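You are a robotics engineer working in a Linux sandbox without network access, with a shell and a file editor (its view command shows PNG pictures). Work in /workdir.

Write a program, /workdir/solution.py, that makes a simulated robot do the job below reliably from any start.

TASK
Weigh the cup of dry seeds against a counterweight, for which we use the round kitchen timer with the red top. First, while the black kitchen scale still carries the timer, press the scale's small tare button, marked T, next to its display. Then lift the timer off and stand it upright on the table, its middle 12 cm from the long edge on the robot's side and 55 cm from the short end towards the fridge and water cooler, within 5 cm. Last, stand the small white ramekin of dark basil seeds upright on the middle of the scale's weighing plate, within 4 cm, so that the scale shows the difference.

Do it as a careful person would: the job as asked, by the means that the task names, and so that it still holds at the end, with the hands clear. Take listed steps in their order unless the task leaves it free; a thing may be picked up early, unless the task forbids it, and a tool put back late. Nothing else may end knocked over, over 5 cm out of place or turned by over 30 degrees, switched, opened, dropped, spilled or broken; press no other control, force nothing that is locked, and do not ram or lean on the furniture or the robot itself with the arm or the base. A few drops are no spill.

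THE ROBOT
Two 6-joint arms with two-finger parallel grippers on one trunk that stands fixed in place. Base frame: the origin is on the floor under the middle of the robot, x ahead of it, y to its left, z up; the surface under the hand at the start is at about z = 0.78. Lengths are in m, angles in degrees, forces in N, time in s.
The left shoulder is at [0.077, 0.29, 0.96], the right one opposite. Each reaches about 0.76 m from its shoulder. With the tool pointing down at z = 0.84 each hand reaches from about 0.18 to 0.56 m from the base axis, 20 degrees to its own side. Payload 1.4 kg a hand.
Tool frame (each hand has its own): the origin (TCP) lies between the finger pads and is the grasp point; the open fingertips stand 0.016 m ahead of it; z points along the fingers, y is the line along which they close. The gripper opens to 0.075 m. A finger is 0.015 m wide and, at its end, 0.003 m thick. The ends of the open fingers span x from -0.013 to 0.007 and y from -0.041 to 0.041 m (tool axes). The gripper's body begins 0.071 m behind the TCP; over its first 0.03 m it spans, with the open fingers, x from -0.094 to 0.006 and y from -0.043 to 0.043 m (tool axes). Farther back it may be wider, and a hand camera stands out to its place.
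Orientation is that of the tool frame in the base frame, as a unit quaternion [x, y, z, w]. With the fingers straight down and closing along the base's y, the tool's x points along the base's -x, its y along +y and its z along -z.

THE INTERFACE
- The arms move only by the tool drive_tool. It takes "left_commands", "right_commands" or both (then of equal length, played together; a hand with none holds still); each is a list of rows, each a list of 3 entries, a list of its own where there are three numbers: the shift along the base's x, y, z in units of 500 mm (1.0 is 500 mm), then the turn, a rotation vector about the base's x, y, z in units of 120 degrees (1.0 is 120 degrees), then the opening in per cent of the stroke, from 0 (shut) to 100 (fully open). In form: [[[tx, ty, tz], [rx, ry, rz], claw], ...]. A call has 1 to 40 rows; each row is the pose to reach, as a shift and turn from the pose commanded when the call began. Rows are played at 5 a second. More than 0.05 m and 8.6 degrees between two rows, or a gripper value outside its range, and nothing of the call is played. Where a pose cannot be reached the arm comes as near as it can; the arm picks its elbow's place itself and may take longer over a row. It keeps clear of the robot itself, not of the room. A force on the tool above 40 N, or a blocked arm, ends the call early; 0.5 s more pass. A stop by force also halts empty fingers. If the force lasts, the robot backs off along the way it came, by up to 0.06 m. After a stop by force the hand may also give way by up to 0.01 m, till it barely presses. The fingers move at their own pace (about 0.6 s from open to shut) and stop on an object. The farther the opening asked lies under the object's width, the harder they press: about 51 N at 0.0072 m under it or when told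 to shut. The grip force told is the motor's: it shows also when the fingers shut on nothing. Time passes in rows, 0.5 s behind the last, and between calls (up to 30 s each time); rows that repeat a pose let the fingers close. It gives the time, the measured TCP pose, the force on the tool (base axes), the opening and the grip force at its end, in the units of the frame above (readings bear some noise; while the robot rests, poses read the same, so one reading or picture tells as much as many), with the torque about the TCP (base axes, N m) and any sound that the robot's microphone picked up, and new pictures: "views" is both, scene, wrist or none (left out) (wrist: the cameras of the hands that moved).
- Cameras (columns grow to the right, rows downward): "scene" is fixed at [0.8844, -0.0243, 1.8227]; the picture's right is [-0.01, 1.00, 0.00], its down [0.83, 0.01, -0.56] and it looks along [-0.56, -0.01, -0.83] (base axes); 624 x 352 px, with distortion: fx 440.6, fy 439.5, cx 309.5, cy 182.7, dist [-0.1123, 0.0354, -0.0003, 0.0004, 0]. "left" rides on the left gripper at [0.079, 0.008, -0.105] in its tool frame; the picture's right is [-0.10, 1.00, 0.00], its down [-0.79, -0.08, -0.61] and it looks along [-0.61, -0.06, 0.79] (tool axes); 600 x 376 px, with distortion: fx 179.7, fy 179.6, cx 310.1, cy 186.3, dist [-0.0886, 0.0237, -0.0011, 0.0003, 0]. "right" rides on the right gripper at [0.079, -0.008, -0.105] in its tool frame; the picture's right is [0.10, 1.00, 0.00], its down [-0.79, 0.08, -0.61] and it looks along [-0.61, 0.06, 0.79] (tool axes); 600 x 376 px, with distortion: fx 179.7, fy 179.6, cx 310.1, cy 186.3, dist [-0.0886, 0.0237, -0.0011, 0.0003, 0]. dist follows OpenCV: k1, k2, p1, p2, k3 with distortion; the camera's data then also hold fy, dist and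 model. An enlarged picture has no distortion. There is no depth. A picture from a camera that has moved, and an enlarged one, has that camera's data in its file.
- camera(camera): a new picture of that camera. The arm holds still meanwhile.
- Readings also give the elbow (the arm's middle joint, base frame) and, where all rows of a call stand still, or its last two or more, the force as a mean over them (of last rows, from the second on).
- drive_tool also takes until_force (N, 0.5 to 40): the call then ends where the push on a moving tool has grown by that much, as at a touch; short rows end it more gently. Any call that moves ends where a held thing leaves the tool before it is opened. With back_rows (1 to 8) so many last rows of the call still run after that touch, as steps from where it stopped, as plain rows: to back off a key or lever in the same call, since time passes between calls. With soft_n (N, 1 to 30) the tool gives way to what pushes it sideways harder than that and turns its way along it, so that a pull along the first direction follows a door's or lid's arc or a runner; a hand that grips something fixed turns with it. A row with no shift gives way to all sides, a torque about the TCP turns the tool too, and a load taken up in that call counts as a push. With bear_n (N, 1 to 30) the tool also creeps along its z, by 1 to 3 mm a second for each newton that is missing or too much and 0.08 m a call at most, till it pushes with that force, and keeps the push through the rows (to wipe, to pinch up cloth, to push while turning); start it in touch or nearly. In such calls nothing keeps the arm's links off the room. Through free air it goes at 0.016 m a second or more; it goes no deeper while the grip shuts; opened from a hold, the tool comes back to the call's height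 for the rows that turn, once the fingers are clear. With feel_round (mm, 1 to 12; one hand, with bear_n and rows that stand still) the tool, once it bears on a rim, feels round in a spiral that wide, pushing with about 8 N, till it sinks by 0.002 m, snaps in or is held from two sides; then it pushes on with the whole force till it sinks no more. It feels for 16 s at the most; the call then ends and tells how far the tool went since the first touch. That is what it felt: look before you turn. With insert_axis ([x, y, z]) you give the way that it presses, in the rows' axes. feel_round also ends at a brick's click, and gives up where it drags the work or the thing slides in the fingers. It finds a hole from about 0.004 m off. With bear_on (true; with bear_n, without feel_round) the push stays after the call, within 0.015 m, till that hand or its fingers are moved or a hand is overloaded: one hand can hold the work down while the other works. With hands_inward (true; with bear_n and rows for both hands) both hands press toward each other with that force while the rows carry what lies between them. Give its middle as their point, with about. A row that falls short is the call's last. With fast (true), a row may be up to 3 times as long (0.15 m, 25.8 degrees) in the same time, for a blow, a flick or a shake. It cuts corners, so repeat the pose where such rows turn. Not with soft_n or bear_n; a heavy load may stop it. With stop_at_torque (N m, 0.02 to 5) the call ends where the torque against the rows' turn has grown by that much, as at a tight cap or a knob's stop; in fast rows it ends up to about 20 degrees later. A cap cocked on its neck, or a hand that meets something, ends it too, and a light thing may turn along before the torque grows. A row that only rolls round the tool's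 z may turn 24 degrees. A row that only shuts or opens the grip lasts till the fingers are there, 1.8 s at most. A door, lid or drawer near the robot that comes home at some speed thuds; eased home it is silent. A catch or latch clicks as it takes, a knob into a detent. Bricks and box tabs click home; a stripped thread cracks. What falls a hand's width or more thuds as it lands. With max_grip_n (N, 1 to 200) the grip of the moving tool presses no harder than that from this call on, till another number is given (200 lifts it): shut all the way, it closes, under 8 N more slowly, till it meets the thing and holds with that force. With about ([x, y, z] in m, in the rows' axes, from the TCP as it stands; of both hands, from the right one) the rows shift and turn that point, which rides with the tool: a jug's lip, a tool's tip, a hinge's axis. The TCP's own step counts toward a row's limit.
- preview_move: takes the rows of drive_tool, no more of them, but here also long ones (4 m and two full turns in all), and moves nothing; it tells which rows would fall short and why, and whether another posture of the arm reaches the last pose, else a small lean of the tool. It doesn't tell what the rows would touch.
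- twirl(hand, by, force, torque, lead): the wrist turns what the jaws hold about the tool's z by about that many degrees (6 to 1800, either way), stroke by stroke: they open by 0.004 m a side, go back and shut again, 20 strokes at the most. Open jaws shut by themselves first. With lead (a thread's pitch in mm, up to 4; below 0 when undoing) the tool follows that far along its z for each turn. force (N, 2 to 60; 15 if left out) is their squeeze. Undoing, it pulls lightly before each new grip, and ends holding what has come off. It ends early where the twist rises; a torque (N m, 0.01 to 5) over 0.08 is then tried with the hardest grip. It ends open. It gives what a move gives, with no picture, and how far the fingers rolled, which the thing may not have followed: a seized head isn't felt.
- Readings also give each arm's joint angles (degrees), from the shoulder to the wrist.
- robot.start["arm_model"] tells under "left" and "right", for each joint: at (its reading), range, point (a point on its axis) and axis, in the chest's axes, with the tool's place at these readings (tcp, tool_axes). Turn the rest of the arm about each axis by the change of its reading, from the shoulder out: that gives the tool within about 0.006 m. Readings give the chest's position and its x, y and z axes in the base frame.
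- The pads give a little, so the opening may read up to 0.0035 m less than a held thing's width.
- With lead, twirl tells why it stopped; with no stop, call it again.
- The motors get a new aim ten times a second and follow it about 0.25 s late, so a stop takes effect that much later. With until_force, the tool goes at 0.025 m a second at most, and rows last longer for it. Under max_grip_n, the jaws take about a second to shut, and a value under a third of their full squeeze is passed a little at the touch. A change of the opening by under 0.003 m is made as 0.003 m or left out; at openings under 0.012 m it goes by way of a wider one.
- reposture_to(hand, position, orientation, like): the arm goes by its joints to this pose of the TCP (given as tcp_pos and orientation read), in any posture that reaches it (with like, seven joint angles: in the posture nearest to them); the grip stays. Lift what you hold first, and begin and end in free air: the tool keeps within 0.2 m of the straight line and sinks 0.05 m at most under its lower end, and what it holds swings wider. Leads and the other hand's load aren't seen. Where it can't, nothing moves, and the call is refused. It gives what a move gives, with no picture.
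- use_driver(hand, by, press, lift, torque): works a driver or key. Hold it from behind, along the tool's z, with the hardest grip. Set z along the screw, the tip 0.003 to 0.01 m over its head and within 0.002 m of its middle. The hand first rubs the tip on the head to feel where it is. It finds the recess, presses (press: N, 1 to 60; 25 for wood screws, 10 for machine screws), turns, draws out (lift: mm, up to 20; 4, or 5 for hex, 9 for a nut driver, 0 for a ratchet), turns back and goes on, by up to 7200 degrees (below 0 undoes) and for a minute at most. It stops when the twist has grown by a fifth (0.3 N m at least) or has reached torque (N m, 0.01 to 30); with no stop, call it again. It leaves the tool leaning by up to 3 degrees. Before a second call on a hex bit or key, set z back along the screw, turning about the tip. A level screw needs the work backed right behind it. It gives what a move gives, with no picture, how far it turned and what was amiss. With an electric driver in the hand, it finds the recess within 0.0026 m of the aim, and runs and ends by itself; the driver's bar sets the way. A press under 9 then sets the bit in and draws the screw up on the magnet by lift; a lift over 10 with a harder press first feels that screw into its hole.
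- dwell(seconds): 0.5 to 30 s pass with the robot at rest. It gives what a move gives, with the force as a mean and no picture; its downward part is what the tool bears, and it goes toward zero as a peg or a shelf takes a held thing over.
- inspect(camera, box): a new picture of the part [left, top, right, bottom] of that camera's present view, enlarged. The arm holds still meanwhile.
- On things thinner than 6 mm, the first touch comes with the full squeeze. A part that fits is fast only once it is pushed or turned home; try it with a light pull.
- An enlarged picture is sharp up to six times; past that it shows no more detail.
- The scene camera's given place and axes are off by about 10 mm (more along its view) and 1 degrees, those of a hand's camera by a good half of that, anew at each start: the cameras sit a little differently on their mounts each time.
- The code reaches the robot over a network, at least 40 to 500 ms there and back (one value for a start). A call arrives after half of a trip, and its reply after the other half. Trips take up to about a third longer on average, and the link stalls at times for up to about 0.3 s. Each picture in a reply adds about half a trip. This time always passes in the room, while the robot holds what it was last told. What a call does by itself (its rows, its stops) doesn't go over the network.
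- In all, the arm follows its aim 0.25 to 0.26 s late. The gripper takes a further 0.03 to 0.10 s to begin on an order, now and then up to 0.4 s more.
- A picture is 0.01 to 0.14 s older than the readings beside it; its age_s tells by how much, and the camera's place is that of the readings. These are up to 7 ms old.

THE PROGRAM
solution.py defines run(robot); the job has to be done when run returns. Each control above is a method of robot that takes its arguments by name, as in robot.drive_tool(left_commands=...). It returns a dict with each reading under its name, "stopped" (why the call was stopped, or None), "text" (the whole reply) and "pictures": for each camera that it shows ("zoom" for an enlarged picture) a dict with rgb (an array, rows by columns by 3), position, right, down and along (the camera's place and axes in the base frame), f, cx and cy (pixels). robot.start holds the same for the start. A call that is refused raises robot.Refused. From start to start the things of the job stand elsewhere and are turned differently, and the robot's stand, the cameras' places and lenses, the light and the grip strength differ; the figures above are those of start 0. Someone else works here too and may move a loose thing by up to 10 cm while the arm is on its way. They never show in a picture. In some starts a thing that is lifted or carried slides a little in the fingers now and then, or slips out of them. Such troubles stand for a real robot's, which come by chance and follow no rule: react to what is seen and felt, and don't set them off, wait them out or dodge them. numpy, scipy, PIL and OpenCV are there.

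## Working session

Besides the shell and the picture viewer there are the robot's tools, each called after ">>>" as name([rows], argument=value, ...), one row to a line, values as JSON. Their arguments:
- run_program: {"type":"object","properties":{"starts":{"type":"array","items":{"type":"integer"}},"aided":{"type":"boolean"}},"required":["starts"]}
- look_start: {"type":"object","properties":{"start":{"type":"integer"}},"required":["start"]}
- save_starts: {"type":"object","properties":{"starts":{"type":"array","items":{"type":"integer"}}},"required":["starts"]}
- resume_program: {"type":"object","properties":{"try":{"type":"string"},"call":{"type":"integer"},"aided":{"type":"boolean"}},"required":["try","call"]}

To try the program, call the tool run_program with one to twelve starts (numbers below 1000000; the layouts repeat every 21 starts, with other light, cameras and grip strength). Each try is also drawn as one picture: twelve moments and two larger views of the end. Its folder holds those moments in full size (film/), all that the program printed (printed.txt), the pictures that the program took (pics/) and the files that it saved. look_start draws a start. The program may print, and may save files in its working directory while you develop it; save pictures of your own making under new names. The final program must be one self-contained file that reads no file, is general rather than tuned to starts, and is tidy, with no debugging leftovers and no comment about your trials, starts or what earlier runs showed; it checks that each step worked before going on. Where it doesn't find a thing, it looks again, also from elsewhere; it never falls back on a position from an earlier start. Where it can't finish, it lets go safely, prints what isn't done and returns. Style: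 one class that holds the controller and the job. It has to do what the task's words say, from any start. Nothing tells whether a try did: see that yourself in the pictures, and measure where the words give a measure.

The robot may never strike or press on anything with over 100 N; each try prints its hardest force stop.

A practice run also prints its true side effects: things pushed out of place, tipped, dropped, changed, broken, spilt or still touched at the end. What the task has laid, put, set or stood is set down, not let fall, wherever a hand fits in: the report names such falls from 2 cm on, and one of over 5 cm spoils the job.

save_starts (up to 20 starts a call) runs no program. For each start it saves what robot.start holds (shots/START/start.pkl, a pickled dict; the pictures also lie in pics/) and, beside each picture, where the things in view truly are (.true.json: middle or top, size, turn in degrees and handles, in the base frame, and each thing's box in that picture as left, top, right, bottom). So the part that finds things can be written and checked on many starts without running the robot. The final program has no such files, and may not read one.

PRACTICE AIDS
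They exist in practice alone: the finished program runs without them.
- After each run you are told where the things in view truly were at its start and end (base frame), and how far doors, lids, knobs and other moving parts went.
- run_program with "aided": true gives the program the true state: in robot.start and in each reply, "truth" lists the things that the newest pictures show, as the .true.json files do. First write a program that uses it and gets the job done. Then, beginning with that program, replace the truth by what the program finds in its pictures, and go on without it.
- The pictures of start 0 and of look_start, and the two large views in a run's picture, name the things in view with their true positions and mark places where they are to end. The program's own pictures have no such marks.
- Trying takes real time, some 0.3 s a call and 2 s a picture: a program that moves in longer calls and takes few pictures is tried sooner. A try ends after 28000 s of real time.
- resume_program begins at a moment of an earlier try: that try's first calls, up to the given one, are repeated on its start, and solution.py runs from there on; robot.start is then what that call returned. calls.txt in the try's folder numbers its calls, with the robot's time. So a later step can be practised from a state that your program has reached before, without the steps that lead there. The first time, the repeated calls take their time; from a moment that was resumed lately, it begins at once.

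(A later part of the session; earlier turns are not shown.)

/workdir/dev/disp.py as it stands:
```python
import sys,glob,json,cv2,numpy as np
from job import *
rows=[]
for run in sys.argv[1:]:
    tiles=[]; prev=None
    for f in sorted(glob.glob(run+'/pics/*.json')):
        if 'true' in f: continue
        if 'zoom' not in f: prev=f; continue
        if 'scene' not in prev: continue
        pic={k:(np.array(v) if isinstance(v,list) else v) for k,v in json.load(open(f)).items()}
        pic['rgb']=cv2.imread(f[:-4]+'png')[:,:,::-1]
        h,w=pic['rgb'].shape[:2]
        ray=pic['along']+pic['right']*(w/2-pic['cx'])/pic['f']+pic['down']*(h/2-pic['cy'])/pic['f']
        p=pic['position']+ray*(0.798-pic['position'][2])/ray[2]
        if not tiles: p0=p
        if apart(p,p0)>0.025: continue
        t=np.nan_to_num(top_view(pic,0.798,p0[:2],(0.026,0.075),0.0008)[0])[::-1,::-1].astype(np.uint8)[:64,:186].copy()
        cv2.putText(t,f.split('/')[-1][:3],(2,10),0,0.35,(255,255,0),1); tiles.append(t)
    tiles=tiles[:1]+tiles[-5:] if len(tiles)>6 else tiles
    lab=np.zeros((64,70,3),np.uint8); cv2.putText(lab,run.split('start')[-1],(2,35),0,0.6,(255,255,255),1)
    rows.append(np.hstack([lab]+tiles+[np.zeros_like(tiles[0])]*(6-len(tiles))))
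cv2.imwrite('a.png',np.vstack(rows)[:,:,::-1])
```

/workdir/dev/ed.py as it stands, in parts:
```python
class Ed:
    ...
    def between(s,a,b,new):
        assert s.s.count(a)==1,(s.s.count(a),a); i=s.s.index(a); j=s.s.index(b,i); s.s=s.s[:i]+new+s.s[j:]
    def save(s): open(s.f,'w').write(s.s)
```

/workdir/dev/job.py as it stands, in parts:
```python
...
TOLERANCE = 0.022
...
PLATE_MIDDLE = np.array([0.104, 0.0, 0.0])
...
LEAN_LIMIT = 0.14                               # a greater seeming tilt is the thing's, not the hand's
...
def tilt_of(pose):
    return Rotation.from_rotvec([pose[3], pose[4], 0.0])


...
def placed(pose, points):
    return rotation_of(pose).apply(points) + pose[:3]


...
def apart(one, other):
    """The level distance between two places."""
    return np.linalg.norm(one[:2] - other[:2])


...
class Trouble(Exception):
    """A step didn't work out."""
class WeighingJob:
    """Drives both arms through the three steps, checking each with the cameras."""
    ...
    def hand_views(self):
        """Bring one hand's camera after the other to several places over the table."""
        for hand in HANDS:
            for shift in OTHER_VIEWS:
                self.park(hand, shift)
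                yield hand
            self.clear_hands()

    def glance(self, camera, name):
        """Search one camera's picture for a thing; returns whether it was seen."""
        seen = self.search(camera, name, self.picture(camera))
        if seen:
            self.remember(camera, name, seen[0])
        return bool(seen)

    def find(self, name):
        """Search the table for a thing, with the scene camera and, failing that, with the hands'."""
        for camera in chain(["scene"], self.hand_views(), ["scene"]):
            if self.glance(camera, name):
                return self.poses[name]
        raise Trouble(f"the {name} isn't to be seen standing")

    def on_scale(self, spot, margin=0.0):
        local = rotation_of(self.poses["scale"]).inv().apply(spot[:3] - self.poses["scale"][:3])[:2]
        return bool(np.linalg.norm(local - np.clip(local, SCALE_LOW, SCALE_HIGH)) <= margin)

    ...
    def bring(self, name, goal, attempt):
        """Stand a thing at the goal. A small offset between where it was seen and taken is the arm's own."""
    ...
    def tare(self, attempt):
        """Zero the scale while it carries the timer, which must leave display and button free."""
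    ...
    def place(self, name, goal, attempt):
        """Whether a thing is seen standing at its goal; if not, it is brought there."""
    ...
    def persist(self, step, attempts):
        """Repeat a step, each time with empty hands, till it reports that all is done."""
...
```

>>> run_program(starts=[3013,3014,3015,3016,3017,3018,3019,3020,3021,3022,3023,3024])

```text
start 3013: the program ran to its end; ended at 171 s after 131 calls; force stops 0; side effects: none; picture: runs/018_start3013/film.png
truly, at the start (base frame, m): kitchen scale tare button middle [0.349, -0.085, 0.799], slid to -0.0 (shut 0.0, open 0.002); kitchen timer middle [0.453, -0.03, 0.815], turned -90.0 degrees; table front strip top [0.425, -0.05, 0.78], turned -90.0 degrees; ramekin middle [0.522, -0.201, 0.803], turned 127.0 degrees; kitchen scale pan top [0.453, -0.03, 0.798], turned -90.0 degrees; dial middle [0.453, -0.03, 0.846], turned to 0.0 degrees (shut 0.0, open 355.0); kitchen scale middle [0.435, -0.03, 0.789], turned -90.0 degrees; artificial flower bunch middle [0.694, -0.243, 0.877], turned -90.0 degrees
truly, at the end (base frame, m): kitchen scale tare button middle [0.349, -0.085, 0.799], slid to -0.0 (shut 0.0, open 0.002); kitchen timer middle [0.424, 0.152, 0.797], turned -72.0 degrees; table front strip top [0.425, -0.05, 0.78], turned -90.0 degrees; ramekin middle [0.464, -0.037, 0.821], turned 145.0 degrees; kitchen scale pan top [0.453, -0.03, 0.798], turned -90.0 degrees
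truly, parts that move: kitchen scale tare button slides from 0 (shut) to 2 (open) mm: -0 at the start, -0 to 0.8 on the way, -0 at the end; dial turns from 0 (shut) to 355 (open) degrees: 0 at the start, 0 to 0 on the way, 0 at the end
Done: the scale is tared, the timer stands at its place and the ramekin on the plate.

start 3014: the program ran to its end; ended at 185 s after 125 calls; force stops 0; side effects: none; picture: runs/018_start3014/film.png
truly, at the start (base frame, m): kitchen scale tare button middle [0.399, -0.085, 0.799], slid to -0.0 (shut 0.0, open 0.002); kitchen timer middle [0.503, -0.03, 0.815], turned -90.0 degrees; table front strip top [0.475, -0.05, 0.78], turned -90.0 degrees; ramekin middle [0.501, -0.204, 0.803], turned 164.0 degrees; kitchen scale pan top [0.503, -0.03, 0.798], turned -90.0 degrees; dial middle [0.503, -0.03, 0.846], turned to 0.0 degrees (shut 0.0, open 355.0); kitchen scale middle [0.485, -0.03, 0.789], turned -90.0 degrees
truly, at the end (base frame, m): kitchen scale tare button middle [0.399, -0.085, 0.799], slid to -0.0 (shut 0.0, open 0.002); kitchen timer middle [0.475, 0.145, 0.797], turned -70.0 degrees; table front strip top [0.475, -0.05, 0.78], turned -90.0 degrees; ramekin middle [0.512, -0.034, 0.821], turned 180.0 degrees; kitchen scale pan top [0.503, -0.03, 0.798], turned -90.0 degrees
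truly, parts that move: kitchen scale tare button slides from 0 (shut) to 2 (open) mm: -0 at the start, -0 to 1.1 on the way, -0 at the end; dial turns from 0 (shut) to 355 (open) degrees: 0 at the start, 0 to 0 on the way, 0 at the end
Done: the scale is tared, the timer stands at its place and the ramekin on the plate.

start 3015: the program ran to its end; ended at 189 s after 147 calls; force stops 0; side effects: none; picture: runs/018_start3015/film.png
truly, at the start (base frame, m): kitchen scale tare button middle [0.349, -0.085, 0.799], slid to -0.0 (shut 0.0, open 0.002); kitchen timer middle [0.453, -0.03, 0.815], turned -90.0 degrees; table front strip top [0.425, -0.05, 0.78], turned -90.0 degrees; ramekin middle [0.472, -0.316, 0.803], turned 17.0 degrees; kitchen scale pan top [0.453, -0.03, 0.798], turned -90.0 degrees; dial middle [0.453, -0.03, 0.846], turned to 0.0 degrees (shut 0.0, open 355.0); kitchen scale middle [0.435, -0.03, 0.789], turned -90.0 degrees
truly, at the end (base frame, m): kitchen scale tare button middle [0.349, -0.085, 0.799], slid to -0.0 (shut 0.0, open 0.002); kitchen timer middle [0.421, 0.162, 0.797], turned -64.0 degrees; ramekin middle [0.454, -0.037, 0.821], turned 49.0 degrees; kitchen scale pan top [0.453, -0.03, 0.798], turned -90.0 degrees
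truly, parts that move: kitchen scale tare button slides from 0 (shut) to 2 (open) mm: -0 at the start, -0 to 1.1 on the way, -0 at the end; dial turns from 0 (shut) to 355 (open) degrees: 0 at the start, 0 to 0.1 on the way, 0.1 at the end
Done: the scale is tared, the timer stands at its place and the ramekin on the plate.

start 3016: the program ran to its end; ended at 154 s after 136 calls; force stops 0; side effects: none; picture: runs/018_start3016/film.png
truly, at the start (base frame, m): kitchen scale tare button middle [0.299, -0.035, 0.799], slid to -0.0 (shut 0.0, open 0.002); kitchen timer middle [0.403, 0.02, 0.815], turned -90.0 degrees; table front strip top [0.375, 0.0, 0.78], turned -90.0 degrees; ramekin middle [0.468, -0.248, 0.803], turned 7.0 degrees; kitchen scale pan top [0.403, 0.02, 0.798], turned -90.0 degrees; dial middle [0.403, 0.02, 0.846], turned to 0.0 degrees (shut 0.0, open 355.0); kitchen scale middle [0.385, 0.02, 0.789], turned -90.0 degrees; artificial flower bunch middle [0.644, -0.193, 0.877], turned -90.0 degrees; woven flower basket middle [0.657, -0.185, 0.826], turned -90.0 degrees; clear plastic tub middle [0.65, 0.0, 0.812], turned -88.0 degrees; coconut jelly middle [0.649, 0.0, 0.79]
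truly, at the end (base frame, m): kitchen scale tare button middle [0.299, -0.035, 0.799], slid to -0.0 (shut 0.0, open 0.002); kitchen timer middle [0.366, 0.202, 0.797], turned -68.0 degrees; table front strip top [0.375, 0.0, 0.78], turned -90.0 degrees; ramekin middle [0.406, 0.009, 0.821], turned 38.0 degrees; kitchen scale pan top [0.403, 0.02, 0.798], turned -90.0 degrees
truly, parts that move: kitchen scale tare button slides from 0 (shut) to 2 (open) mm: -0 at the start, -0 to 0.8 on the way, -0 at the end; dial turns from 0 (shut) to 355 (open) degrees: 0 at the start, 0 to 0 on the way, 0 at the end
Done: the scale is tared, the timer stands at its place and the ramekin on the plate.

start 3017: the program ran to its end; ended at 215 s after 173 calls; force stops 0; side effects: none; picture: runs/018_start3017/film.png
truly, at the start (base frame, m): kitchen scale tare button middle [0.349, -0.085, 0.799], slid to -0.0 (shut 0.0, open 0.002); kitchen timer middle [0.453, -0.03, 0.815], turned -90.0 degrees; table front strip top [0.425, -0.05, 0.78], turned -90.0 degrees; ramekin middle [0.461, -0.264, 0.803], turned -132.0 degrees; kitchen scale pan top [0.453, -0.03, 0.798], turned -90.0 degrees; dial middle [0.453, -0.03, 0.846], turned to 0.0 degrees (shut 0.0, open 355.0); kitchen scale middle [0.435, -0.03, 0.789], turned -90.0 degrees; artificial flower bunch middle [0.694, -0.243, 0.877], turned -90.0 degrees; woven flower basket middle [0.707, -0.235, 0.826], turned -90.0 degrees; clear plastic tub middle [0.7, -0.05, 0.812], turned -88.0 degrees
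truly, at the end (base frame, m): kitchen scale tare button middle [0.349, -0.085, 0.799], slid to -0.0 (shut 0.0, open 0.002); kitchen timer middle [0.424, 0.147, 0.797], turned -69.0 degrees; table front strip top [0.425, -0.05, 0.78], turned -90.0 degrees; ramekin middle [0.462, -0.038, 0.821], turned -110.0 degrees; kitchen scale pan top [0.453, -0.03, 0.798], turned -90.0 degrees
truly, parts that move: kitchen scale tare button slides from 0 (shut) to 2 (open) mm: -0 at the start, -0 to 0.8 on the way, -0 at the end; dial turns from 0 (shut) to 355 (open) degrees: 0 at the start, 0 to 0 on the way, 0 at the end
Looking again: the ramekin has slid in the fingers.
Done: the scale is tared, the timer stands at its place and the ramekin on the plate.

start 3018: the program ran to its end; ended at 160 s after 131 calls; force stops 0; side effects: none; picture: runs/018_start3018/film.png
truly, at the start (base frame, m): kitchen scale tare button middle [0.349, -0.085, 0.799], slid to -0.0 (shut 0.0, open 0.002); kitchen timer middle [0.453, -0.03, 0.815], turned -90.0 degrees; table front strip top [0.425, -0.05, 0.78], turned -90.0 degrees; ramekin middle [0.41, -0.287, 0.803], turned -60.0 degrees; kitchen scale pan top [0.453, -0.03, 0.798], turned -90.0 degrees; dial middle [0.453, -0.03, 0.846], turned to 0.0 degrees (shut 0.0, open 355.0); kitchen scale middle [0.435, -0.03, 0.789], turned -90.0 degrees; artificial flower bunch middle [0.694, -0.243, 0.877], turned -90.0 degrees; woven flower basket middle [0.707, -0.235, 0.826], turned -90.0 degrees; clear plastic tub middle [0.7, -0.05, 0.812], turned -88.0 degrees
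truly, at the end (base frame, m): kitchen scale tare button middle [0.349, -0.085, 0.799], slid to -0.0 (shut 0.0, open 0.002); kitchen timer middle [0.422, 0.159, 0.797], turned -71.0 degrees; table front strip top [0.425, -0.05, 0.78], turned -90.0 degrees; ramekin middle [0.46, -0.023, 0.821], turned -31.0 degrees; kitchen scale pan top [0.453, -0.03, 0.798], turned -90.0 degrees
truly, parts that move: kitchen scale tare button slides from 0 (shut) to 2 (open) mm: -0 at the start, -0 to 0.7 on the way, -0 at the end; dial turns from 0 (shut) to 355 (open) degrees: 0 at the start, 0 to 0 on the way, 0 at the end
Done: the scale is tared, the timer stands at its place and the ramekin on the plate.

start 3019: the program ran to its end; ended at 171 s after 128 calls; force stops 0; side effects: none; picture: runs/018_start3019/film.png
truly, at the start (base frame, m): kitchen scale tare button middle [0.349, -0.085, 0.799], slid to -0.0 (shut 0.0, open 0.002); kitchen timer middle [0.453, -0.03, 0.815], turned -90.0 degrees; table front strip top [0.425, -0.05, 0.78], turned -90.0 degrees; ramekin middle [0.493, -0.259, 0.803], turned 72.0 degrees; kitchen scale pan top [0.453, -0.03, 0.798], turned -90.0 degrees; dial middle [0.453, -0.03, 0.846], turned to 0.0 degrees (shut 0.0, open 355.0); kitchen scale middle [0.435, -0.03, 0.789], turned -90.0 degrees
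truly, at the end (base frame, m): kitchen scale tare button middle [0.349, -0.085, 0.799], slid to -0.0 (shut 0.0, open 0.002); kitchen timer middle [0.417, 0.154, 0.797], turned -72.0 degrees; table front strip top [0.425, -0.05, 0.78], turned -90.0 degrees; ramekin middle [0.461, -0.021, 0.821], turned 97.0 degrees; kitchen scale pan top [0.453, -0.03, 0.798], turned -90.0 degrees
truly, parts that move: kitchen scale tare button slides from 0 (shut) to 2 (open) mm: -0 at the start, -0 to 0.7 on the way, -0 at the end; dial turns from 0 (shut) to 355 (open) degrees: 0 at the start, 0 to 0 on the way, 0 at the end
Done: the scale is tared, the timer stands at its place and the ramekin on the plate.

start 3020: the program ran to its end; ended at 196 s after 151 calls; force stops 0; side effects: none; picture: runs/018_start3020/film.png
truly, at the start (base frame, m): kitchen scale tare button middle [0.299, -0.085, 0.799], slid to -0.0 (shut 0.0, open 0.002); kitchen timer middle [0.403, -0.03, 0.815], turned -90.0 degrees; table front strip top [0.375, -0.05, 0.78], turned -90.0 degrees; ramekin middle [0.381, -0.187, 0.803], turned 9.0 degrees; dial middle [0.403, -0.03, 0.846], turned to 0.0 degrees (shut 0.0, open 355.0); kitchen scale middle [0.385, -0.03, 0.789], turned -90.0 degrees; artificial flower bunch middle [0.644, -0.243, 0.877], turned -90.0 degrees; clear plastic tub middle [0.65, -0.05, 0.812], turned -88.0 degrees; woven flower basket middle [0.657, -0.235, 0.826], turned -90.0 degrees; coconut jelly middle [0.649, -0.05, 0.79]
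truly, at the end (base frame, m): kitchen scale tare button middle [0.299, -0.085, 0.799], slid to -0.0 (shut 0.0, open 0.002); kitchen timer middle [0.365, 0.166, 0.797], turned -68.0 degrees; ramekin middle [0.396, -0.002, 0.821], turned 26.0 degrees; kitchen scale pan top [0.403, -0.03, 0.798], turned -90.0 degrees
truly, parts that move: kitchen scale tare button slides from 0 (shut) to 2 (open) mm: -0 at the start, -0 to 0.2 on the way, -0 at the end; dial turns from 0 (shut) to 355 (open) degrees: 0 at the start, 0 to 0 on the way, 0 at the end
Done: the scale is tared, the timer stands at its place and the ramekin on the plate.

start 3021: the program ran to its end; ended at 154 s after 128 calls; force stops 0; side effects: none; picture: runs/018_start3021/film.png
truly, at the start (base frame, m): kitchen scale tare button middle [0.349, -0.135, 0.799], slid to -0.0 (shut 0.0, open 0.002); kitchen timer middle [0.453, -0.08, 0.815], turned -90.0 degrees; table front strip top [0.425, -0.1, 0.78], turned -90.0 degrees; ramekin middle [0.493, -0.266, 0.803], turned -22.0 degrees; kitchen scale pan top [0.453, -0.08, 0.798], turned -90.0 degrees; dial middle [0.453, -0.08, 0.846], turned to 0.0 degrees (shut 0.0, open 355.0); kitchen scale middle [0.435, -0.08, 0.789], turned -90.0 degrees; artificial flower bunch middle [0.694, -0.293, 0.877], turned -90.0 degrees; woven flower basket middle [0.707, -0.285, 0.826], turned -90.0 degrees
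truly, at the end (base frame, m): kitchen scale tare button middle [0.349, -0.135, 0.799], slid to -0.0 (shut 0.0, open 0.002); kitchen timer middle [0.422, 0.107, 0.797], turned -70.0 degrees; table front strip top [0.425, -0.1, 0.78], turned -90.0 degrees; ramekin middle [0.457, -0.077, 0.821], turned -2.0 degrees; kitchen scale pan top [0.453, -0.08, 0.798], turned -90.0 degrees
truly, parts that move: kitchen scale tare button slides from 0 (shut) to 2 (open) mm: -0 at the start, -0 to 0.5 on the way, -0 at the end; dial turns from 0 (shut) to 355 (open) degrees: 0 at the start, 0 to 0 on the way, 0 at the end
Done: the scale is tared, the timer stands at its place and the ramekin on the plate.

start 3022: the program ran to its end; ended at 166 s after 129 calls; force stops 0; side effects: none; picture: runs/018_start3022/film.png
truly, at the start (base frame, m): kitchen scale tare button middle [0.349, -0.085, 0.799], slid to -0.0 (shut 0.0, open 0.002); kitchen timer middle [0.453, -0.03, 0.815], turned -90.0 degrees; table front strip top [0.425, -0.05, 0.78], turned -90.0 degrees; ramekin middle [0.504, -0.294, 0.803], turned -80.0 degrees; kitchen scale pan top [0.453, -0.03, 0.798], turned -90.0 degrees; dial middle [0.453, -0.03, 0.846], turned to 0.0 degrees (shut 0.0, open 355.0); kitchen scale middle [0.435, -0.03, 0.789], turned -90.0 degrees; artificial flower bunch middle [0.694, -0.243, 0.877], turned -90.0 degrees; woven flower basket middle [0.707, -0.235, 0.826], turned -90.0 degrees
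truly, at the end (base frame, m): kitchen scale tare button middle [0.349, -0.085, 0.799], slid to -0.0 (shut 0.0, open 0.002); kitchen timer middle [0.425, 0.154, 0.797], turned -72.0 degrees; table front strip top [0.425, -0.05, 0.78], turned -90.0 degrees; ramekin middle [0.46, -0.026, 0.821], turned -53.0 degrees; kitchen scale pan top [0.453, -0.03, 0.798], turned -90.0 degrees
truly, parts that move: kitchen scale tare button slides from 0 (shut) to 2 (open) mm: -0 at the start, -0 to 0.5 on the way, -0 at the end; dial turns from 0 (shut) to 355 (open) degrees: 0 at the start, 0 to 0 on the way, 0 at the end
Done: the scale is tared, the timer stands at its place and the ramekin on the plate.

start 3023: the program ran to its end; ended at 157 s after 134 calls; force stops 0; side effects: none; picture: runs/018_start3023/film.png
truly, at the start (base frame, m): kitchen scale tare button middle [0.349, -0.085, 0.799], slid to -0.0 (shut 0.0, open 0.002); kitchen timer middle [0.453, -0.03, 0.815], turned -90.0 degrees; table front strip top [0.425, -0.05, 0.78], turned -90.0 degrees; ramekin middle [0.42, -0.25, 0.803], turned 177.0 degrees; kitchen scale pan top [0.453, -0.03, 0.798], turned -90.0 degrees; dial middle [0.453, -0.03, 0.846], turned to 0.0 degrees (shut 0.0, open 355.0); kitchen scale middle [0.435, -0.03, 0.789], turned -90.0 degrees; artificial flower bunch middle [0.694, -0.243, 0.877], turned -90.0 degrees; woven flower basket middle [0.707, -0.235, 0.826], turned -90.0 degrees; clear plastic tub middle [0.7, -0.05, 0.812], turned -88.0 degrees
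truly, at the end (base frame, m): kitchen scale tare button middle [0.349, -0.085, 0.799], slid to -0.0 (shut 0.0, open 0.002); kitchen timer middle [0.431, 0.161, 0.797], turned -71.0 degrees; table front strip top [0.425, -0.05, 0.78], turned -90.0 degrees; ramekin middle [0.46, -0.038, 0.821], turned -163.0 degrees; kitchen scale pan top [0.453, -0.03, 0.798], turned -90.0 degrees
truly, parts that move: kitchen scale tare button slides from 0 (shut) to 2 (open) mm: -0 at the start, -0 to 1.1 on the way, -0 at the end; dial turns from 0 (shut) to 355 (open) degrees: 0 at the start, 0 to 0 on the way, 0 at the end
Done: the scale is tared, the timer stands at its place and the ramekin on the plate.

start 3024: the program ran to its end; ended at 145 s after 123 calls; force stops 0; side effects: none; picture: runs/018_start3024/film.png
truly, at the start (base frame, m): kitchen scale tare button middle [0.299, -0.035, 0.799], slid to -0.0 (shut 0.0, open 0.002); kitchen timer middle [0.403, 0.02, 0.815], turned -90.0 degrees; table front strip top [0.375, 0.0, 0.78], turned -90.0 degrees; ramekin middle [0.358, -0.145, 0.803], turned 94.0 degrees; kitchen scale pan top [0.403, 0.02, 0.798], turned -90.0 degrees; dial middle [0.403, 0.02, 0.846], turned to 0.0 degrees (shut 0.0, open 355.0); kitchen scale middle [0.385, 0.02, 0.789], turned -90.0 degrees; clear plastic tub middle [0.65, 0.0, 0.812], turned -88.0 degrees; coconut jelly middle [0.649, 0.0, 0.79]; artificial flower bunch middle [0.644, -0.193, 0.877], turned -90.0 degrees; glass mug middle [0.612, 0.432, 0.846], turned 110.0 degrees; woven flower basket middle [0.657, -0.185, 0.826], turned -90.0 degrees
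truly, at the end (base frame, m): kitchen scale tare button middle [0.299, -0.035, 0.799], slid to -0.0 (shut 0.0, open 0.002); kitchen timer middle [0.37, 0.196, 0.797], turned -68.0 degrees; table front strip top [0.375, 0.0, 0.78], turned -90.0 degrees; ramekin middle [0.406, 0.02, 0.821], turned 103.0 degrees; kitchen scale pan top [0.403, 0.02, 0.798], turned -90.0 degrees
truly, parts that move: kitchen scale tare button slides from 0 (shut) to 2 (open) mm: -0 at the start, -0 to 0.1 on the way, -0 at the end; dial turns from 0 (shut) to 355 (open) degrees: 0 at the start, 0 to 0 on the way, 0 at the end
Done: the scale is tared, the timer stands at its place and the ramekin on the plate.
```

```bash
cd /workdir/dev; python3 disp.py ../runs/018_start*; cat ../runs/018_start3020/calls.txt | cut -c1-170 | tail -75; ls ../runs/018_start3020
```

```text
77 96.4 s camera
78 96.6 s inspect
79 98.4 s drive_tool
80 98.5 s camera
81 100.0 s drive_tool
82 101.1 s drive_tool
83 102.1 s drive_tool
84 102.2 s camera
85 106.8 s drive_tool
86 107.8 s drive_tool
87 109.0 s drive_tool
88 110.3 s drive_tool
89 111.5 s drive_tool
90 112.7 s drive_tool
91 113.9 s drive_tool
92 115.2 s drive_tool
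93 116.4 s drive_tool
94 117.4 s drive_tool
95 118.8 s drive_tool
96 120.8 s drive_tool
97 121.8 s drive_tool
98 124.5 s drive_tool
99 128.7 s drive_tool
100 128.8 s camera
101 129.0 s inspect
102 129.2 s camera
103 130.6 s inspect
104 131.1 s inspect
105 135.8 s drive_tool
106 135.9 s camera
107 137.1 s inspect
108 141.4 s drive_tool
109 141.5 s camera
110 141.8 s inspect
111 143.4 s drive_tool
112 147.6 s drive_tool
113 149.8 s drive_tool
114 149.9 s camera
115 150.1 s inspect
116 151.2 s drive_tool
117 151.3 s camera
118 151.6 s inspect
119 152.7 s drive_tool
120 152.8 s camera
121 153.0 s inspect
122 155.4 s drive_tool
123 155.5 s camera
124 155.7 s inspect
125 157.7 s drive_tool
126 157.8 s camera
127 159.4 s drive_tool
128 160.5 s drive_tool
129 160.6 s camera
130 164.9 s drive_tool
131 166.0 s drive_tool
132 167.2 s drive_tool
133 168.4 s drive_tool
134 169.6 s drive_tool
135 170.7 s drive_tool
136 172.1 s drive_tool
137 173.9 s drive_tool
138 174.9 s drive_tool
139 178.5 s drive_tool
140 182.9 s drive_tool
141 183.0 s camera
142 183.2 s inspect
143 183.4 s camera
144 184.7 s inspect
145 185.3 s inspect
146 190.0 s drive_tool
147 190.1 s camera
148 191.2 s inspect
149 195.6 s drive_tool
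150 195.7 s camera
151 196.0 s inspect
calls.txt
film
film.png
pics
printed.txt
solution.py
```

View /workdir/runs/018_start3020/film.png

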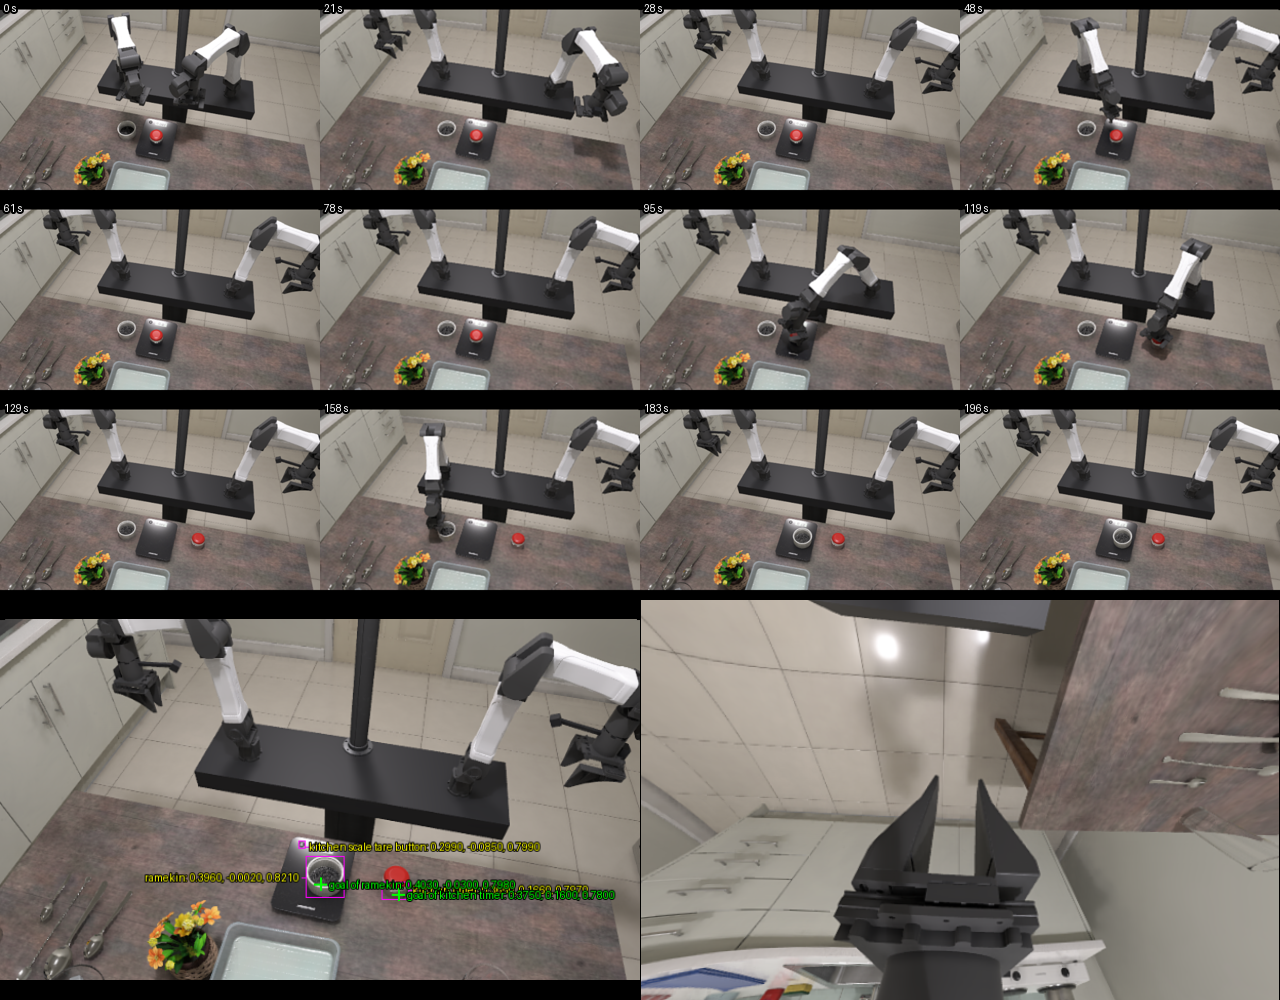

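View /workdir/dev/a.png

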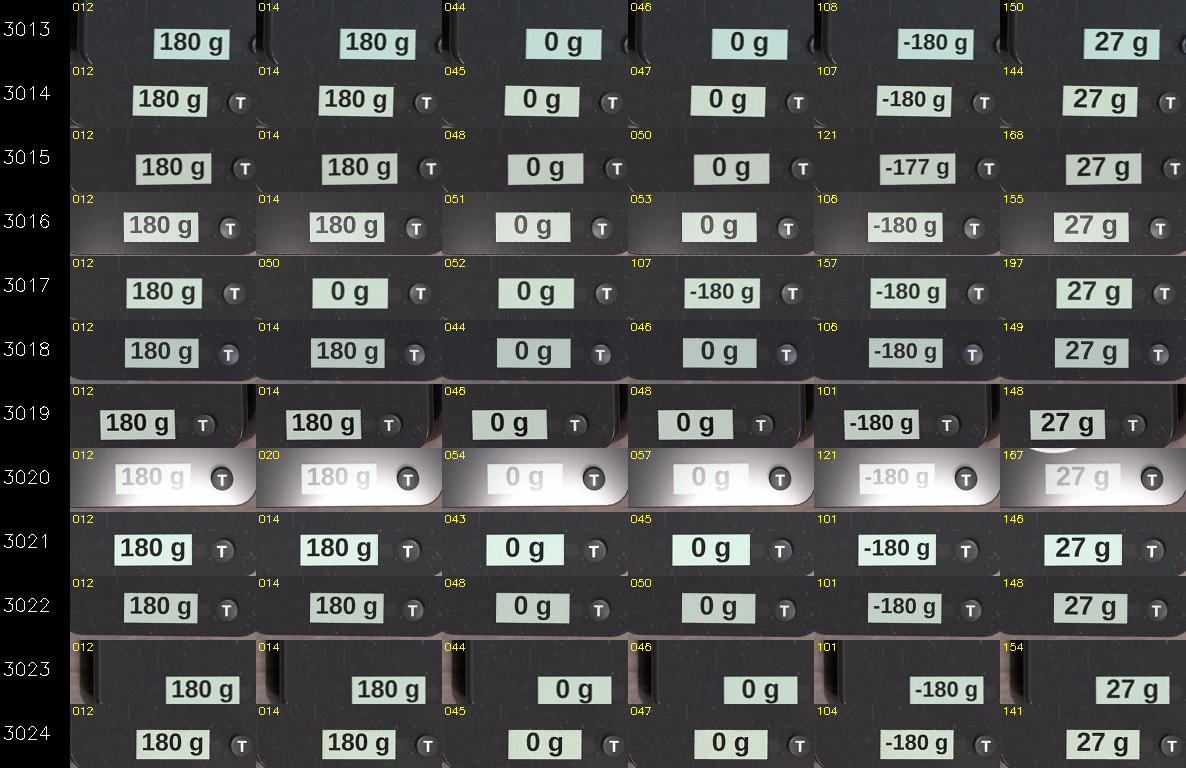

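```bash
cd /workdir/dev; cat ps.py rp.py footer.py summ.py ed.py; ls ../runs/018_start3020/pics | grep png | tr '\n' ' '; ls; ls ../shots | wc -l
```

```text
import sys,glob,cv2
from sheet import sheet
run=sys.argv[1]; fs=[glob.glob(f'../runs/{run}/pics/{int(i):03d}_*.png')[0] for i in sys.argv[2:]]
sheet([(f.split('/')[-1],cv2.imread(f)[:,:,::-1].copy()) for f in fs],'a.png')
import glob,json,cv2,numpy as np
def load(run,i):
    f=[x for x in glob.glob(f'../runs/{run}/pics/{i:03d}_*.json') if 'true' not in x][0]
    pic={k:(np.array(v) if isinstance(v,list) else v) for k,v in json.load(open(f)).items()}
    pic['rgb']=cv2.imread(f[:-4]+'png')[:,:,::-1].copy(); return pic
from job import *
def tool_of(pic,hand='left'):
    s=1 if hand=='left' else -1
    Rc=Rotation.from_matrix(np.column_stack([[-0.10*s,1,0],[-0.79,-0.08*s,-0.61],[-0.61,-0.06*s,0.79]]))
    R=Rotation.from_matrix(np.column_stack([pic['right'],pic['down'],pic['along']]))*Rc.inv()
    return R,pic['position']-R.apply([0.079,0.008*s,-0.105])
def masked(pic,hand='left'):
    R,o=tool_of(pic,hand)
    hull=cv2.convexHull(project(pic,o+R.apply(GRIPPER)).astype(np.int32))
    return {**pic,'rgb':cv2.fillConvexPoly(pic['rgb'].astype(np.float32),hull,(np.nan,)*3)}


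# ---- practice logging
import pickle as _pickle, traceback as _tb
_run = run
class _Log:
    def __init__(s, r): s.r = r; s.start = r.start; s.Refused = r.Refused; s.log = [('start', {}, r.start)]; s.lines = []; s.fits = []
    def __getattr__(s, n):
        def f(**k):
            rep = getattr(s.r, n)(**k); s.log.append((n, k, rep))
            who = '<'.join(x.name for x in _tb.extract_stack()[-2:-9:-1] if x.name not in ('play', 'run', 'drive', 'persist', 'arrange', '<lambda>', 'bring', 'enlarge', 'picture', 'measure', '<dictcomp>', 'f', '<module>', '_run_code', 'search', 'glance', 'place'))
            if n == 'drive_tool':
                h = 'left' if 'left_commands' in k else 'right'; rows = k[h + '_commands']
                tr = ' '.join('%s%s t%s' % (t['name'][-5:-3], t['centre'], t.get('tilt')) for t in rep.get('truth', []) if t['name'] in ('kitchen timer', 'ramekin'))
                extra = [l[:60] for l in rep['text'].split('\n') if 'reach' in l or 'heard' in l]
                st = rep['stopped'] or ''
                st = 'TOUCH' if 'as was asked' in st else st
                s.lines.append(('%d t%.1f %s %s d%s p%s F%s w%.4f g%.0f %s %s %s' % (len(s.log) - 1, rep['time'], who, h[0], (np.array(rows[-1][0]) * 500).round(1).tolist(), rep[h + '_tcp_pos'], rep[h + '_wrist_force'], rep[h + '_width'], rep[h + '_grasp_force'], tr, st, extra or '')).replace(', ', ' '))
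            elif n == 'inspect' or 'hanging' in who: s.lines.append('%d %s %s' % (len(s.log) - 1, k.get('camera'), who))
            return rep
        return f
def run(robot):
    r = _Log(robot); g = globals(); fo = g['fit_outlines']; tg = g['timer_goal']; rz = g['reads_zero']; sm = g['shows_mark']
    def fit(pic, o, guess, spread, *a):
        v, q = fo(pic, o, guess, spread, *a); nm = [n for n in THINGS if THINGS[n]['outlines'] is o] or ['fingers']
        r.fits.append((len(r.log) - 1, nm[0], pic, guess, spread, v, q, r.lines[-1]))
        r.lines[-1] += (' %s %s %s q%.2f guess %s' % (nm[0], v[:3].round(4).tolist(), np.degrees(v[3:]).round(1).tolist(), q, guess[:3].round(3).tolist())).replace(', ', ' '); return v, q
    def wrap(f):
        def w(*a):
            x = f(*a); r.lines[-1] += ' %s=%s' % (f.__name__, x); return x
        return w
    g.update(fit_outlines=fit, timer_goal=wrap(tg), reads_zero=wrap(rz), shows_mark=wrap(sm))
    try: _run(r)
    finally:
        g.update(fit_outlines=fo, timer_goal=tg, reads_zero=rz, shows_mark=sm)
        open('trace.txt', 'w').write('\n'.join(r.lines) + '\n'); _pickle.dump((r.log, r.fits), open('log.pkl', 'wb'))
import sys,glob,pickle,re,numpy as np
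for run in sys.argv[1:]:
    L=open(run+'/trace.txt').read().split('\n'); ev=[]; last={}
    log,fits=pickle.load(open(run+'/log.pkl','rb'))
    for i,(n,k,r) in enumerate(log):
        if n!='drive_tool' or 'truth' not in r: continue
        h='left' if 'left_commands' in k else 'right'; line=[l for l in L if l.startswith('%d '%i)][0]
        for t in r['truth']:
            if t['name'] not in('kitchen timer','ramekin'): continue
            c=np.array(t['centre']); p=np.array(r[h+'_tcp_pos']); nm=t['name'][-5:]
            if nm in last:
                c0,p0,w0=last[nm]; near=np.linalg.norm(c-p)<0.09 and ('carry' in line or 'touch_down' in line)
                if near and w0 and abs((c-c0)[2]-(p-p0)[2])>0.004: ev.append('%d slide %s %.0f'%(i,nm,((c-c0)[2]-(p-p0)[2])*1000))
                if 'carry' not in line and 'touch_down' not in line and np.linalg.norm(c-c0)>0.008: ev.append('%d moved %s %s'%(i,nm,((c-c0)*1000).round().tolist()))
            if t.get('tilt',0)>5 and not (ev and ev[-1].endswith('tilt %s %s'%(nm,t['tilt']))): ev.append('%d tilt %s %s'%(i,nm,t['tilt']))
            last[nm]=(c,p,True)
        if r['stopped'] and 'as was asked' not in r['stopped']: ev.append('%d %s'%(i,r['stopped'][:70]))
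        if 'heard' in r and r['heard']!='click': ev.append('%d heard %s'%(i,r['heard']))
    T0={t['name']:t for t in log[0][2].get('truth',[])}
    e=''
    if last:
        pan=np.array(T0['kitchen scale']['centre'])+[.018,0,0]; e='timer %s ram %s'%(((last['timer'][0]-pan-[-.028,.19,0])[:2]*1000).round().tolist(),((last['mekin'][0]-pan)[:2]*1000).round().tolist())
    hs=[]
    for f in fits:
        if 'hanging' in f[7]:
            if not f[3][3:].any(): hs.append('| %s %.0f q%.2f'%(f[1][:3],np.linalg.norm(f[5][:3]-f[3][:3])*1000,f[6]))
            else: hs.append('%.1f q%.2f'%(np.linalg.norm(f[5][:3]-f[3][:3])*1000,f[6]))
    ev.append('\n      hang '+' '.join(hs)+' goals %d'%len(re.findall(r'timer_goal=','\n'.join(L)))+' calls %d t %.0f'%(len(log),[r['time'] for n,k,r in log if 'time' in r][-1]))
    low=lambda nm,tag:min([f[6] for f in fits if f[1]==nm and tag in f[7]] or [9])
    print(run[-12:],e,'| q timer follow %.2f hang %.2f ram follow %.2f hang %.2f fing %.2f'%(low('timer','follow'),low('timer','hanging'),low('ramekin','follow'),low('ramekin','hanging'),low('fingers','')),'|','; '.join(ev))
class Ed:
    def __init__(s,f='job.py'): s.f=f; s.s=open(f).read()
    def rep(s,a,b):
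        assert s.s.count(a)==1,(s.s.count(a),a); s.s=s.s.replace(a,b)
    def between(s,a,b,new):
        assert s.s.count(a)==1,(s.s.count(a),a); i=s.s.index(a); j=s.s.index(b,i); s.s=s.s[:i]+new+s.s[j:]
    def save(s): open(s.f,'w').write(s.s)
000_left.png 000_right.png 000_scene.png 002_left.png 003_zoom.png 006_right.png 007_zoom.png 011_scene.png 012_zoom.png 015_left.png 016_zoom.png 019_scene.png 020_zoom.png 021_scene.png 022_zoom.png 023_scene.png 024_zoom.png 029_right.png 030_zoom.png 036_right.png 037_zoom.png 040_right.png 041_zoom.png 046_right.png 047_zoom.png 053_scene.png 054_zoom.png 055_zoom.png 056_scene.png 057_zoom.png 058_zoom.png 059_scene.png 060_zoom.png 062_left.png 063_zoom.png 066_left.png 067_zoom.png 071_scene.png 072_zoom.png 076_left.png 077_zoom.png 080_left.png 081_zoom.png 083_left.png 084_zoom.png 087_left.png 088_zoom.png 090_left.png 091_zoom.png 093_left.png 098_left.png 118_scene.png 119_zoom.png 120_scene.png 121_zoom.png 122_zoom.png 124_left.png 125_zoom.png 128_scene.png 129_zoom.png 134_right.png 135_zoom.png 137_right.png 138_zoom.png 140_right.png 141_zoom.png 143_right.png 144_zoom.png 147_right.png 150_right.png 164_scene.png 165_zoom.png 166_scene.png 167_zoom.png 168_zoom.png 170_left.png 171_zoom.png 174_scene.png 175_zoom.png a.png
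all0.png
all12.png
all18.png
all6.png
b.png
base.py
cal1.py
cal2.py
cal3.py
cal4.py
cal5.py
cal6.py
det.py
disp.py
ed.py
edge1.py
footer.py
geo.py
goal2.py
goal3.py
goal4.py
goal5.py
goalviews.pkl
inject.py
inject2.py
job.py
job_v1.py
job_v2.py
job_v3.py
job_v4.py
job_v5.py
lean1.py
lean2.py
per.py
pnp0.py
ps.py
rp.py
scale5.py
sheet.py
summ.py
surv.pkl
surv.py
t_cam.py
t_close.py
t_gamma.py
t_goal.py
t_goal2.py
t_hang.py
t_hang2.py
t_mark.py
t_mask.py
t_scene.py
t_zero.py
td.py
v2.py
w.png
40
```

```bash
cd /workdir; cp dev/job.py dev/job_v6.py; cat dev/job.py dev/footer.py > solution.py
```

```text
(no output)
```

>>> run_program(starts=[3020], aided=true)

```text
start 3020: the program ran to its end; ended at 192 s after 148 calls; force stops 0; side effects: none; picture: runs/019_start3020/film.png
truly, at the start (base frame, m): kitchen scale tare button middle [0.299, -0.085, 0.799], slid to -0.0 (shut 0.0, open 0.002); kitchen timer middle [0.403, -0.03, 0.815], turned -90.0 degrees; table front strip top [0.375, -0.05, 0.78], turned -90.0 degrees; ramekin middle [0.381, -0.187, 0.803], turned 9.0 degrees; dial middle [0.403, -0.03, 0.846], turned to 0.0 degrees (shut 0.0, open 355.0); kitchen scale middle [0.385, -0.03, 0.789], turned -90.0 degrees; artificial flower bunch middle [0.644, -0.243, 0.877], turned -90.0 degrees; clear plastic tub middle [0.65, -0.05, 0.812], turned -88.0 degrees; woven flower basket middle [0.657, -0.235, 0.826], turned -90.0 degrees; coconut jelly middle [0.649, -0.05, 0.79]
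truly, at the end (base frame, m): kitchen scale tare button middle [0.299, -0.085, 0.799], slid to -0.0 (shut 0.0, open 0.002); kitchen timer middle [0.375, 0.163, 0.797], turned -68.0 degrees; table front strip top [0.375, -0.05, 0.78], turned -90.0 degrees; ramekin middle [0.397, 0.0, 0.821], turned 24.0 degrees; kitchen scale pan top [0.403, -0.03, 0.798], turned -90.0 degrees
truly, parts that move: kitchen scale tare button slides from 0 (shut) to 2 (open) mm: -0 at the start, -0 to 0.3 on the way, -0 at the end; dial turns from 0 (shut) to 355 (open) degrees: 0 at the start, 0 to 0 on the way, 0 at the end
Done: the scale is tared, the timer stands at its place and the ramekin on the plate.
```

```bash
cd /workdir; cp dev/job_v6.py solution.py; grep -v "drive\| t[0-9]" runs/019_start3020/trace.txt | cut -c1-200
```

```text
3 left calibrate fingers [0.0004 -0.001 -0.0029] [0.4 0.0 -0.0] q0.65 guess [0.0 0.0 0.0]
6 right calibrate fingers [-0.0014 -0.009 0.0011] [0.1 0.1 -0.0] q0.65 guess [0.0 0.0 0.0]
10 scene find scale [0.2998 -0.0505 0.7975] [-0.4 -0.9 0.8] q0.67 guess [0.296 -0.058 0.798]
13 left find scale [0.3002 -0.0012 0.7656] [4.7 -2.5 -1.1] q1.00 guess [0.29 0.038 0.798] shows_mark=True
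16 scene tare scale [0.2997 -0.0505 0.7975] [-0.3 -0.9 0.8] q0.67 guess [0.296 -0.058 0.798]
18 scene find<tare ramekin [0.3864 -0.205 0.7841] [0.3 -0.4 -0.0] q0.97 guess [0.39 -0.202 0.789]
20 scene find<tare timer [0.4027 -0.0497 0.7952] [-0.2 0.2 0.0] q1.00 guess [0.398 -0.052 0.789]
25 right search_near<home_in<press_tare<tare scale [0.3049 -0.0254 0.8021] [-0.3 -2.2 2.3] q1.00 guess [0.308 -0.023 0.798] shows_mark=True
28 right follow<home_in<press_tare<tare scale [0.3031 -0.0263 0.8007] [-0.3 -2.4 2.0] q1.00 guess [0.302 -0.025 0.801] shows_mark=True
31 right follow<home_in<press_tare<tare scale [0.3011 -0.0254 0.8009] [-0.3 -2.3 2.1] q1.00 guess [0.302 -0.026 0.801] shows_mark=True
36 right follow<press_tare<tare scale [0.3018 -0.0251 0.8012] [-0.2 -2.4 2.4] q1.00 guess [0.302 -0.026 0.801] shows_mark=True
41 scene press_tare<tare scale [0.2914 -0.0503 0.7995] [0.3 -1.7 180.3] q0.50 guess [0.288 -0.052 0.798]
42 scene press_tare<tare scale [0.2878 -0.0953 0.7935] [2.2 0.9 179.2] q0.44 guess [0.288 -0.092 0.798] reads_zero=True
44 scene tare scale [0.2895 -0.0506 0.7972] [0.2 -2.7 180.4] q0.51 guess [0.288 -0.052 0.798]
45 scene tare scale [0.2878 -0.0953 0.7934] [2.2 0.9 179.2] q0.44 guess [0.288 -0.092 0.798]
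47 scene find<tare timer [0.4028 -0.0496 0.7954] [-0.2 0.2 0.0] q1.00 guess [0.398 -0.052 0.789]
50 left goal_from<measure_goal scale [0.3 -0.0014 0.7657] [4.7 -2.6 -1.2] q1.00 guess [0.29 0.039 0.798] shows_mark=True timer_goal=[ 0.07139302  0.18589455 -0.018     ]
53 left goal_from<measure_goal scale [0.3042 -0.0055 0.7694] [4.2 -3.2 -1.1] q1.00 guess [0.298 0.029 0.798] shows_mark=True timer_goal=[ 0.07238938  0.18206803 -0.018     ]
57 scene find timer [0.4026 -0.0497 0.795] [-0.2 0.3 0.0] q1.00 guess [0.398 -0.052 0.789]
61 left search_near<home_in<pick timer [0.4077 -0.0537 0.8062] [-3.1 -5.8 0.0] q0.99 guess [0.411 -0.062 0.789]
65 left follow<home_in<pick timer [0.406 -0.0521 0.81] [-3.2 -5.9 0.0] q0.99 guess [0.407 -0.056 0.807]
68 left follow<home_in<pick timer [0.4078 -0.0506 0.8103] [-3.1 -6.0 0.0] q0.99 guess [0.406 -0.052 0.81]
71 left follow<home_in<pick timer [0.4077 -0.0504 0.8102] [-3.0 -5.9 -0.0] q1.00 guess [0.408 -0.051 0.81]
74 left follow<pick timer [0.4021 -0.0501 0.8084] [-3.7 -6.3 0.0] q0.96 guess [0.405 -0.055 0.81]
77 left follow<pick timer [0.4011 -0.0501 0.8093] [-4.0 -6.4 0.0] q0.82 guess [0.402 -0.051 0.808]
79 left hanging<carry timer [0.0015 -0.0016 -0.0259] [0.4 -0.2 0.0] q0.64 guess [0.002 -0.002 -0.026]
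82 left hanging<carry timer [0.0017 -0.0019 -0.026] [0.5 -0.2 0.0] q0.72 guess [0.002 -0.002 -0.026]
99 scene find timer [0.3718 0.1438 0.7758] [-0.1 0.3 -0.0] q1.00 guess [0.382 0.142 0.789]
101 scene find scale [0.2999 -0.0505 0.7977] [-0.3 -0.9 0.8] q0.67 guess [0.296 -0.052 0.798]
102 scene find scale [0.2932 -0.1026 0.8009] [2.0 0.3 179.4] q0.42 guess [0.288 -0.092 0.798]
105 left find scale [0.2996 0.0002 0.7667] [4.9 -2.5 -1.1] q1.00 guess [0.29 0.038 0.798] shows_mark=True
108 scene find ramekin [0.3863 -0.205 0.7839] [0.3 -0.4 -0.0] q0.97 guess [0.39 -0.202 0.789]
113 right search_near<home_in<pick ramekin [0.3839 -0.1921 0.7794] [-2.4 -1.4 0.0] q0.97 guess [0.374 -0.197 0.789]
116 right search_near<home_in<pick ramekin [0.3847 -0.1912 0.7804] [-2.3 -1.5 -0.0] q0.99 guess [0.377 -0.194 0.789]
119 right follow<home_in<pick ramekin [0.383 -0.1895 0.7799] [-2.3 -1.4 -0.0] q0.92 guess [0.383 -0.189 0.78]
122 right follow<pick ramekin [0.3816 -0.1882 0.7795] [-2.3 -1.3 -0.0] q0.66 guess [0.382 -0.188 0.78]
124 right hanging<carry ramekin [-0.0045 0.0405 -0.0359] [-0.1 -0.0 0.0] q0.74 guess [-0.011 0.038 -0.036]
127 right hanging<carry ramekin [-0.0044 0.0404 -0.036] [-0.3 -0.1 0.0] q0.74 guess [-0.005 0.04 -0.036]
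139 scene find timer [0.3718 0.1438 0.7758] [-0.1 0.3 -0.0] q1.00 guess [0.382 0.142 0.789]
141 scene find scale [0.2945 -0.0498 0.8029] [0.9 3.0 180.0] q0.53 guess [0.288 -0.05 0.798]
142 scene find scale [0.2909 -0.0933 0.7979] [0.6 0.3 180.3] q0.46 guess [0.288 -0.092 0.798]
145 left find scale [0.2996 -0.0018 0.7657] [4.6 -2.6 -1.2] q1.00 guess [0.29 0.038 0.798] shows_mark=True
148 scene find ramekin [0.4004 -0.0181 0.8016] [0.3 -0.3 -0.0] q0.99 guess [0.392 -0.022 0.789]
```

```bash
cd /workdir/dev; python3 - <<'E'
from ed import Ed
e=Ed()
e.between('    def find(self, name):','    def on_scale(','''    def find(self, *names):
        """Search the table for things, with the scene camera and, failing that, with the hands'.

        All are taken from one view, so that they share its error. Returns the first one's pose.
        """
        for camera in chain(["scene"], self.hand_views(), ["scene"]):
            if all(self.glance(camera, name) for name in names):
                return self.poses[names[0]]
        raise Trouble(f"no view shows the {' and the '.join(names)} standing")

''')
e.between('    def place(self, name, goal, attempt):','    def persist(','''    def place(self, name, goal, attempt):
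        """Whether a thing was seen standing at its goal; if not, it is brought there."""
        pose = self.poses[name]
        if apart(pose, goal) < TOLERANCE and tilt_of(pose).magnitude() < LEAN_LIMIT:
            self.undone.discard(name)
            return True
        self.bring(name, goal, attempt)
        return False

    def arrange(self, spot, attempt):
        """With the tare still good, stand the timer at the spot and then the ramekin on the plate."""
        if "scale" in self.undone and not self.tare(attempt):
            return False
        self.find("timer")
        if not self.place("timer", spot, attempt):
            return False
        return self.place("ramekin", placed(self.find("scale", "ramekin"), PLATE_MIDDLE), attempt)

''')
e.save()
E
cat > inject3.py <<'E'


# ---- practice: the scene camera never recognises the scale
_search = WeighingJob.search
def _blind(self, camera, name, *a):
    return None if (camera, name) == ("scene", "scale") else _search(self, camera, name, *a)
WeighingJob.search = _blind
E
cat job.py inject3.py footer.py > ../solution.py
```

```text
(no output)
```

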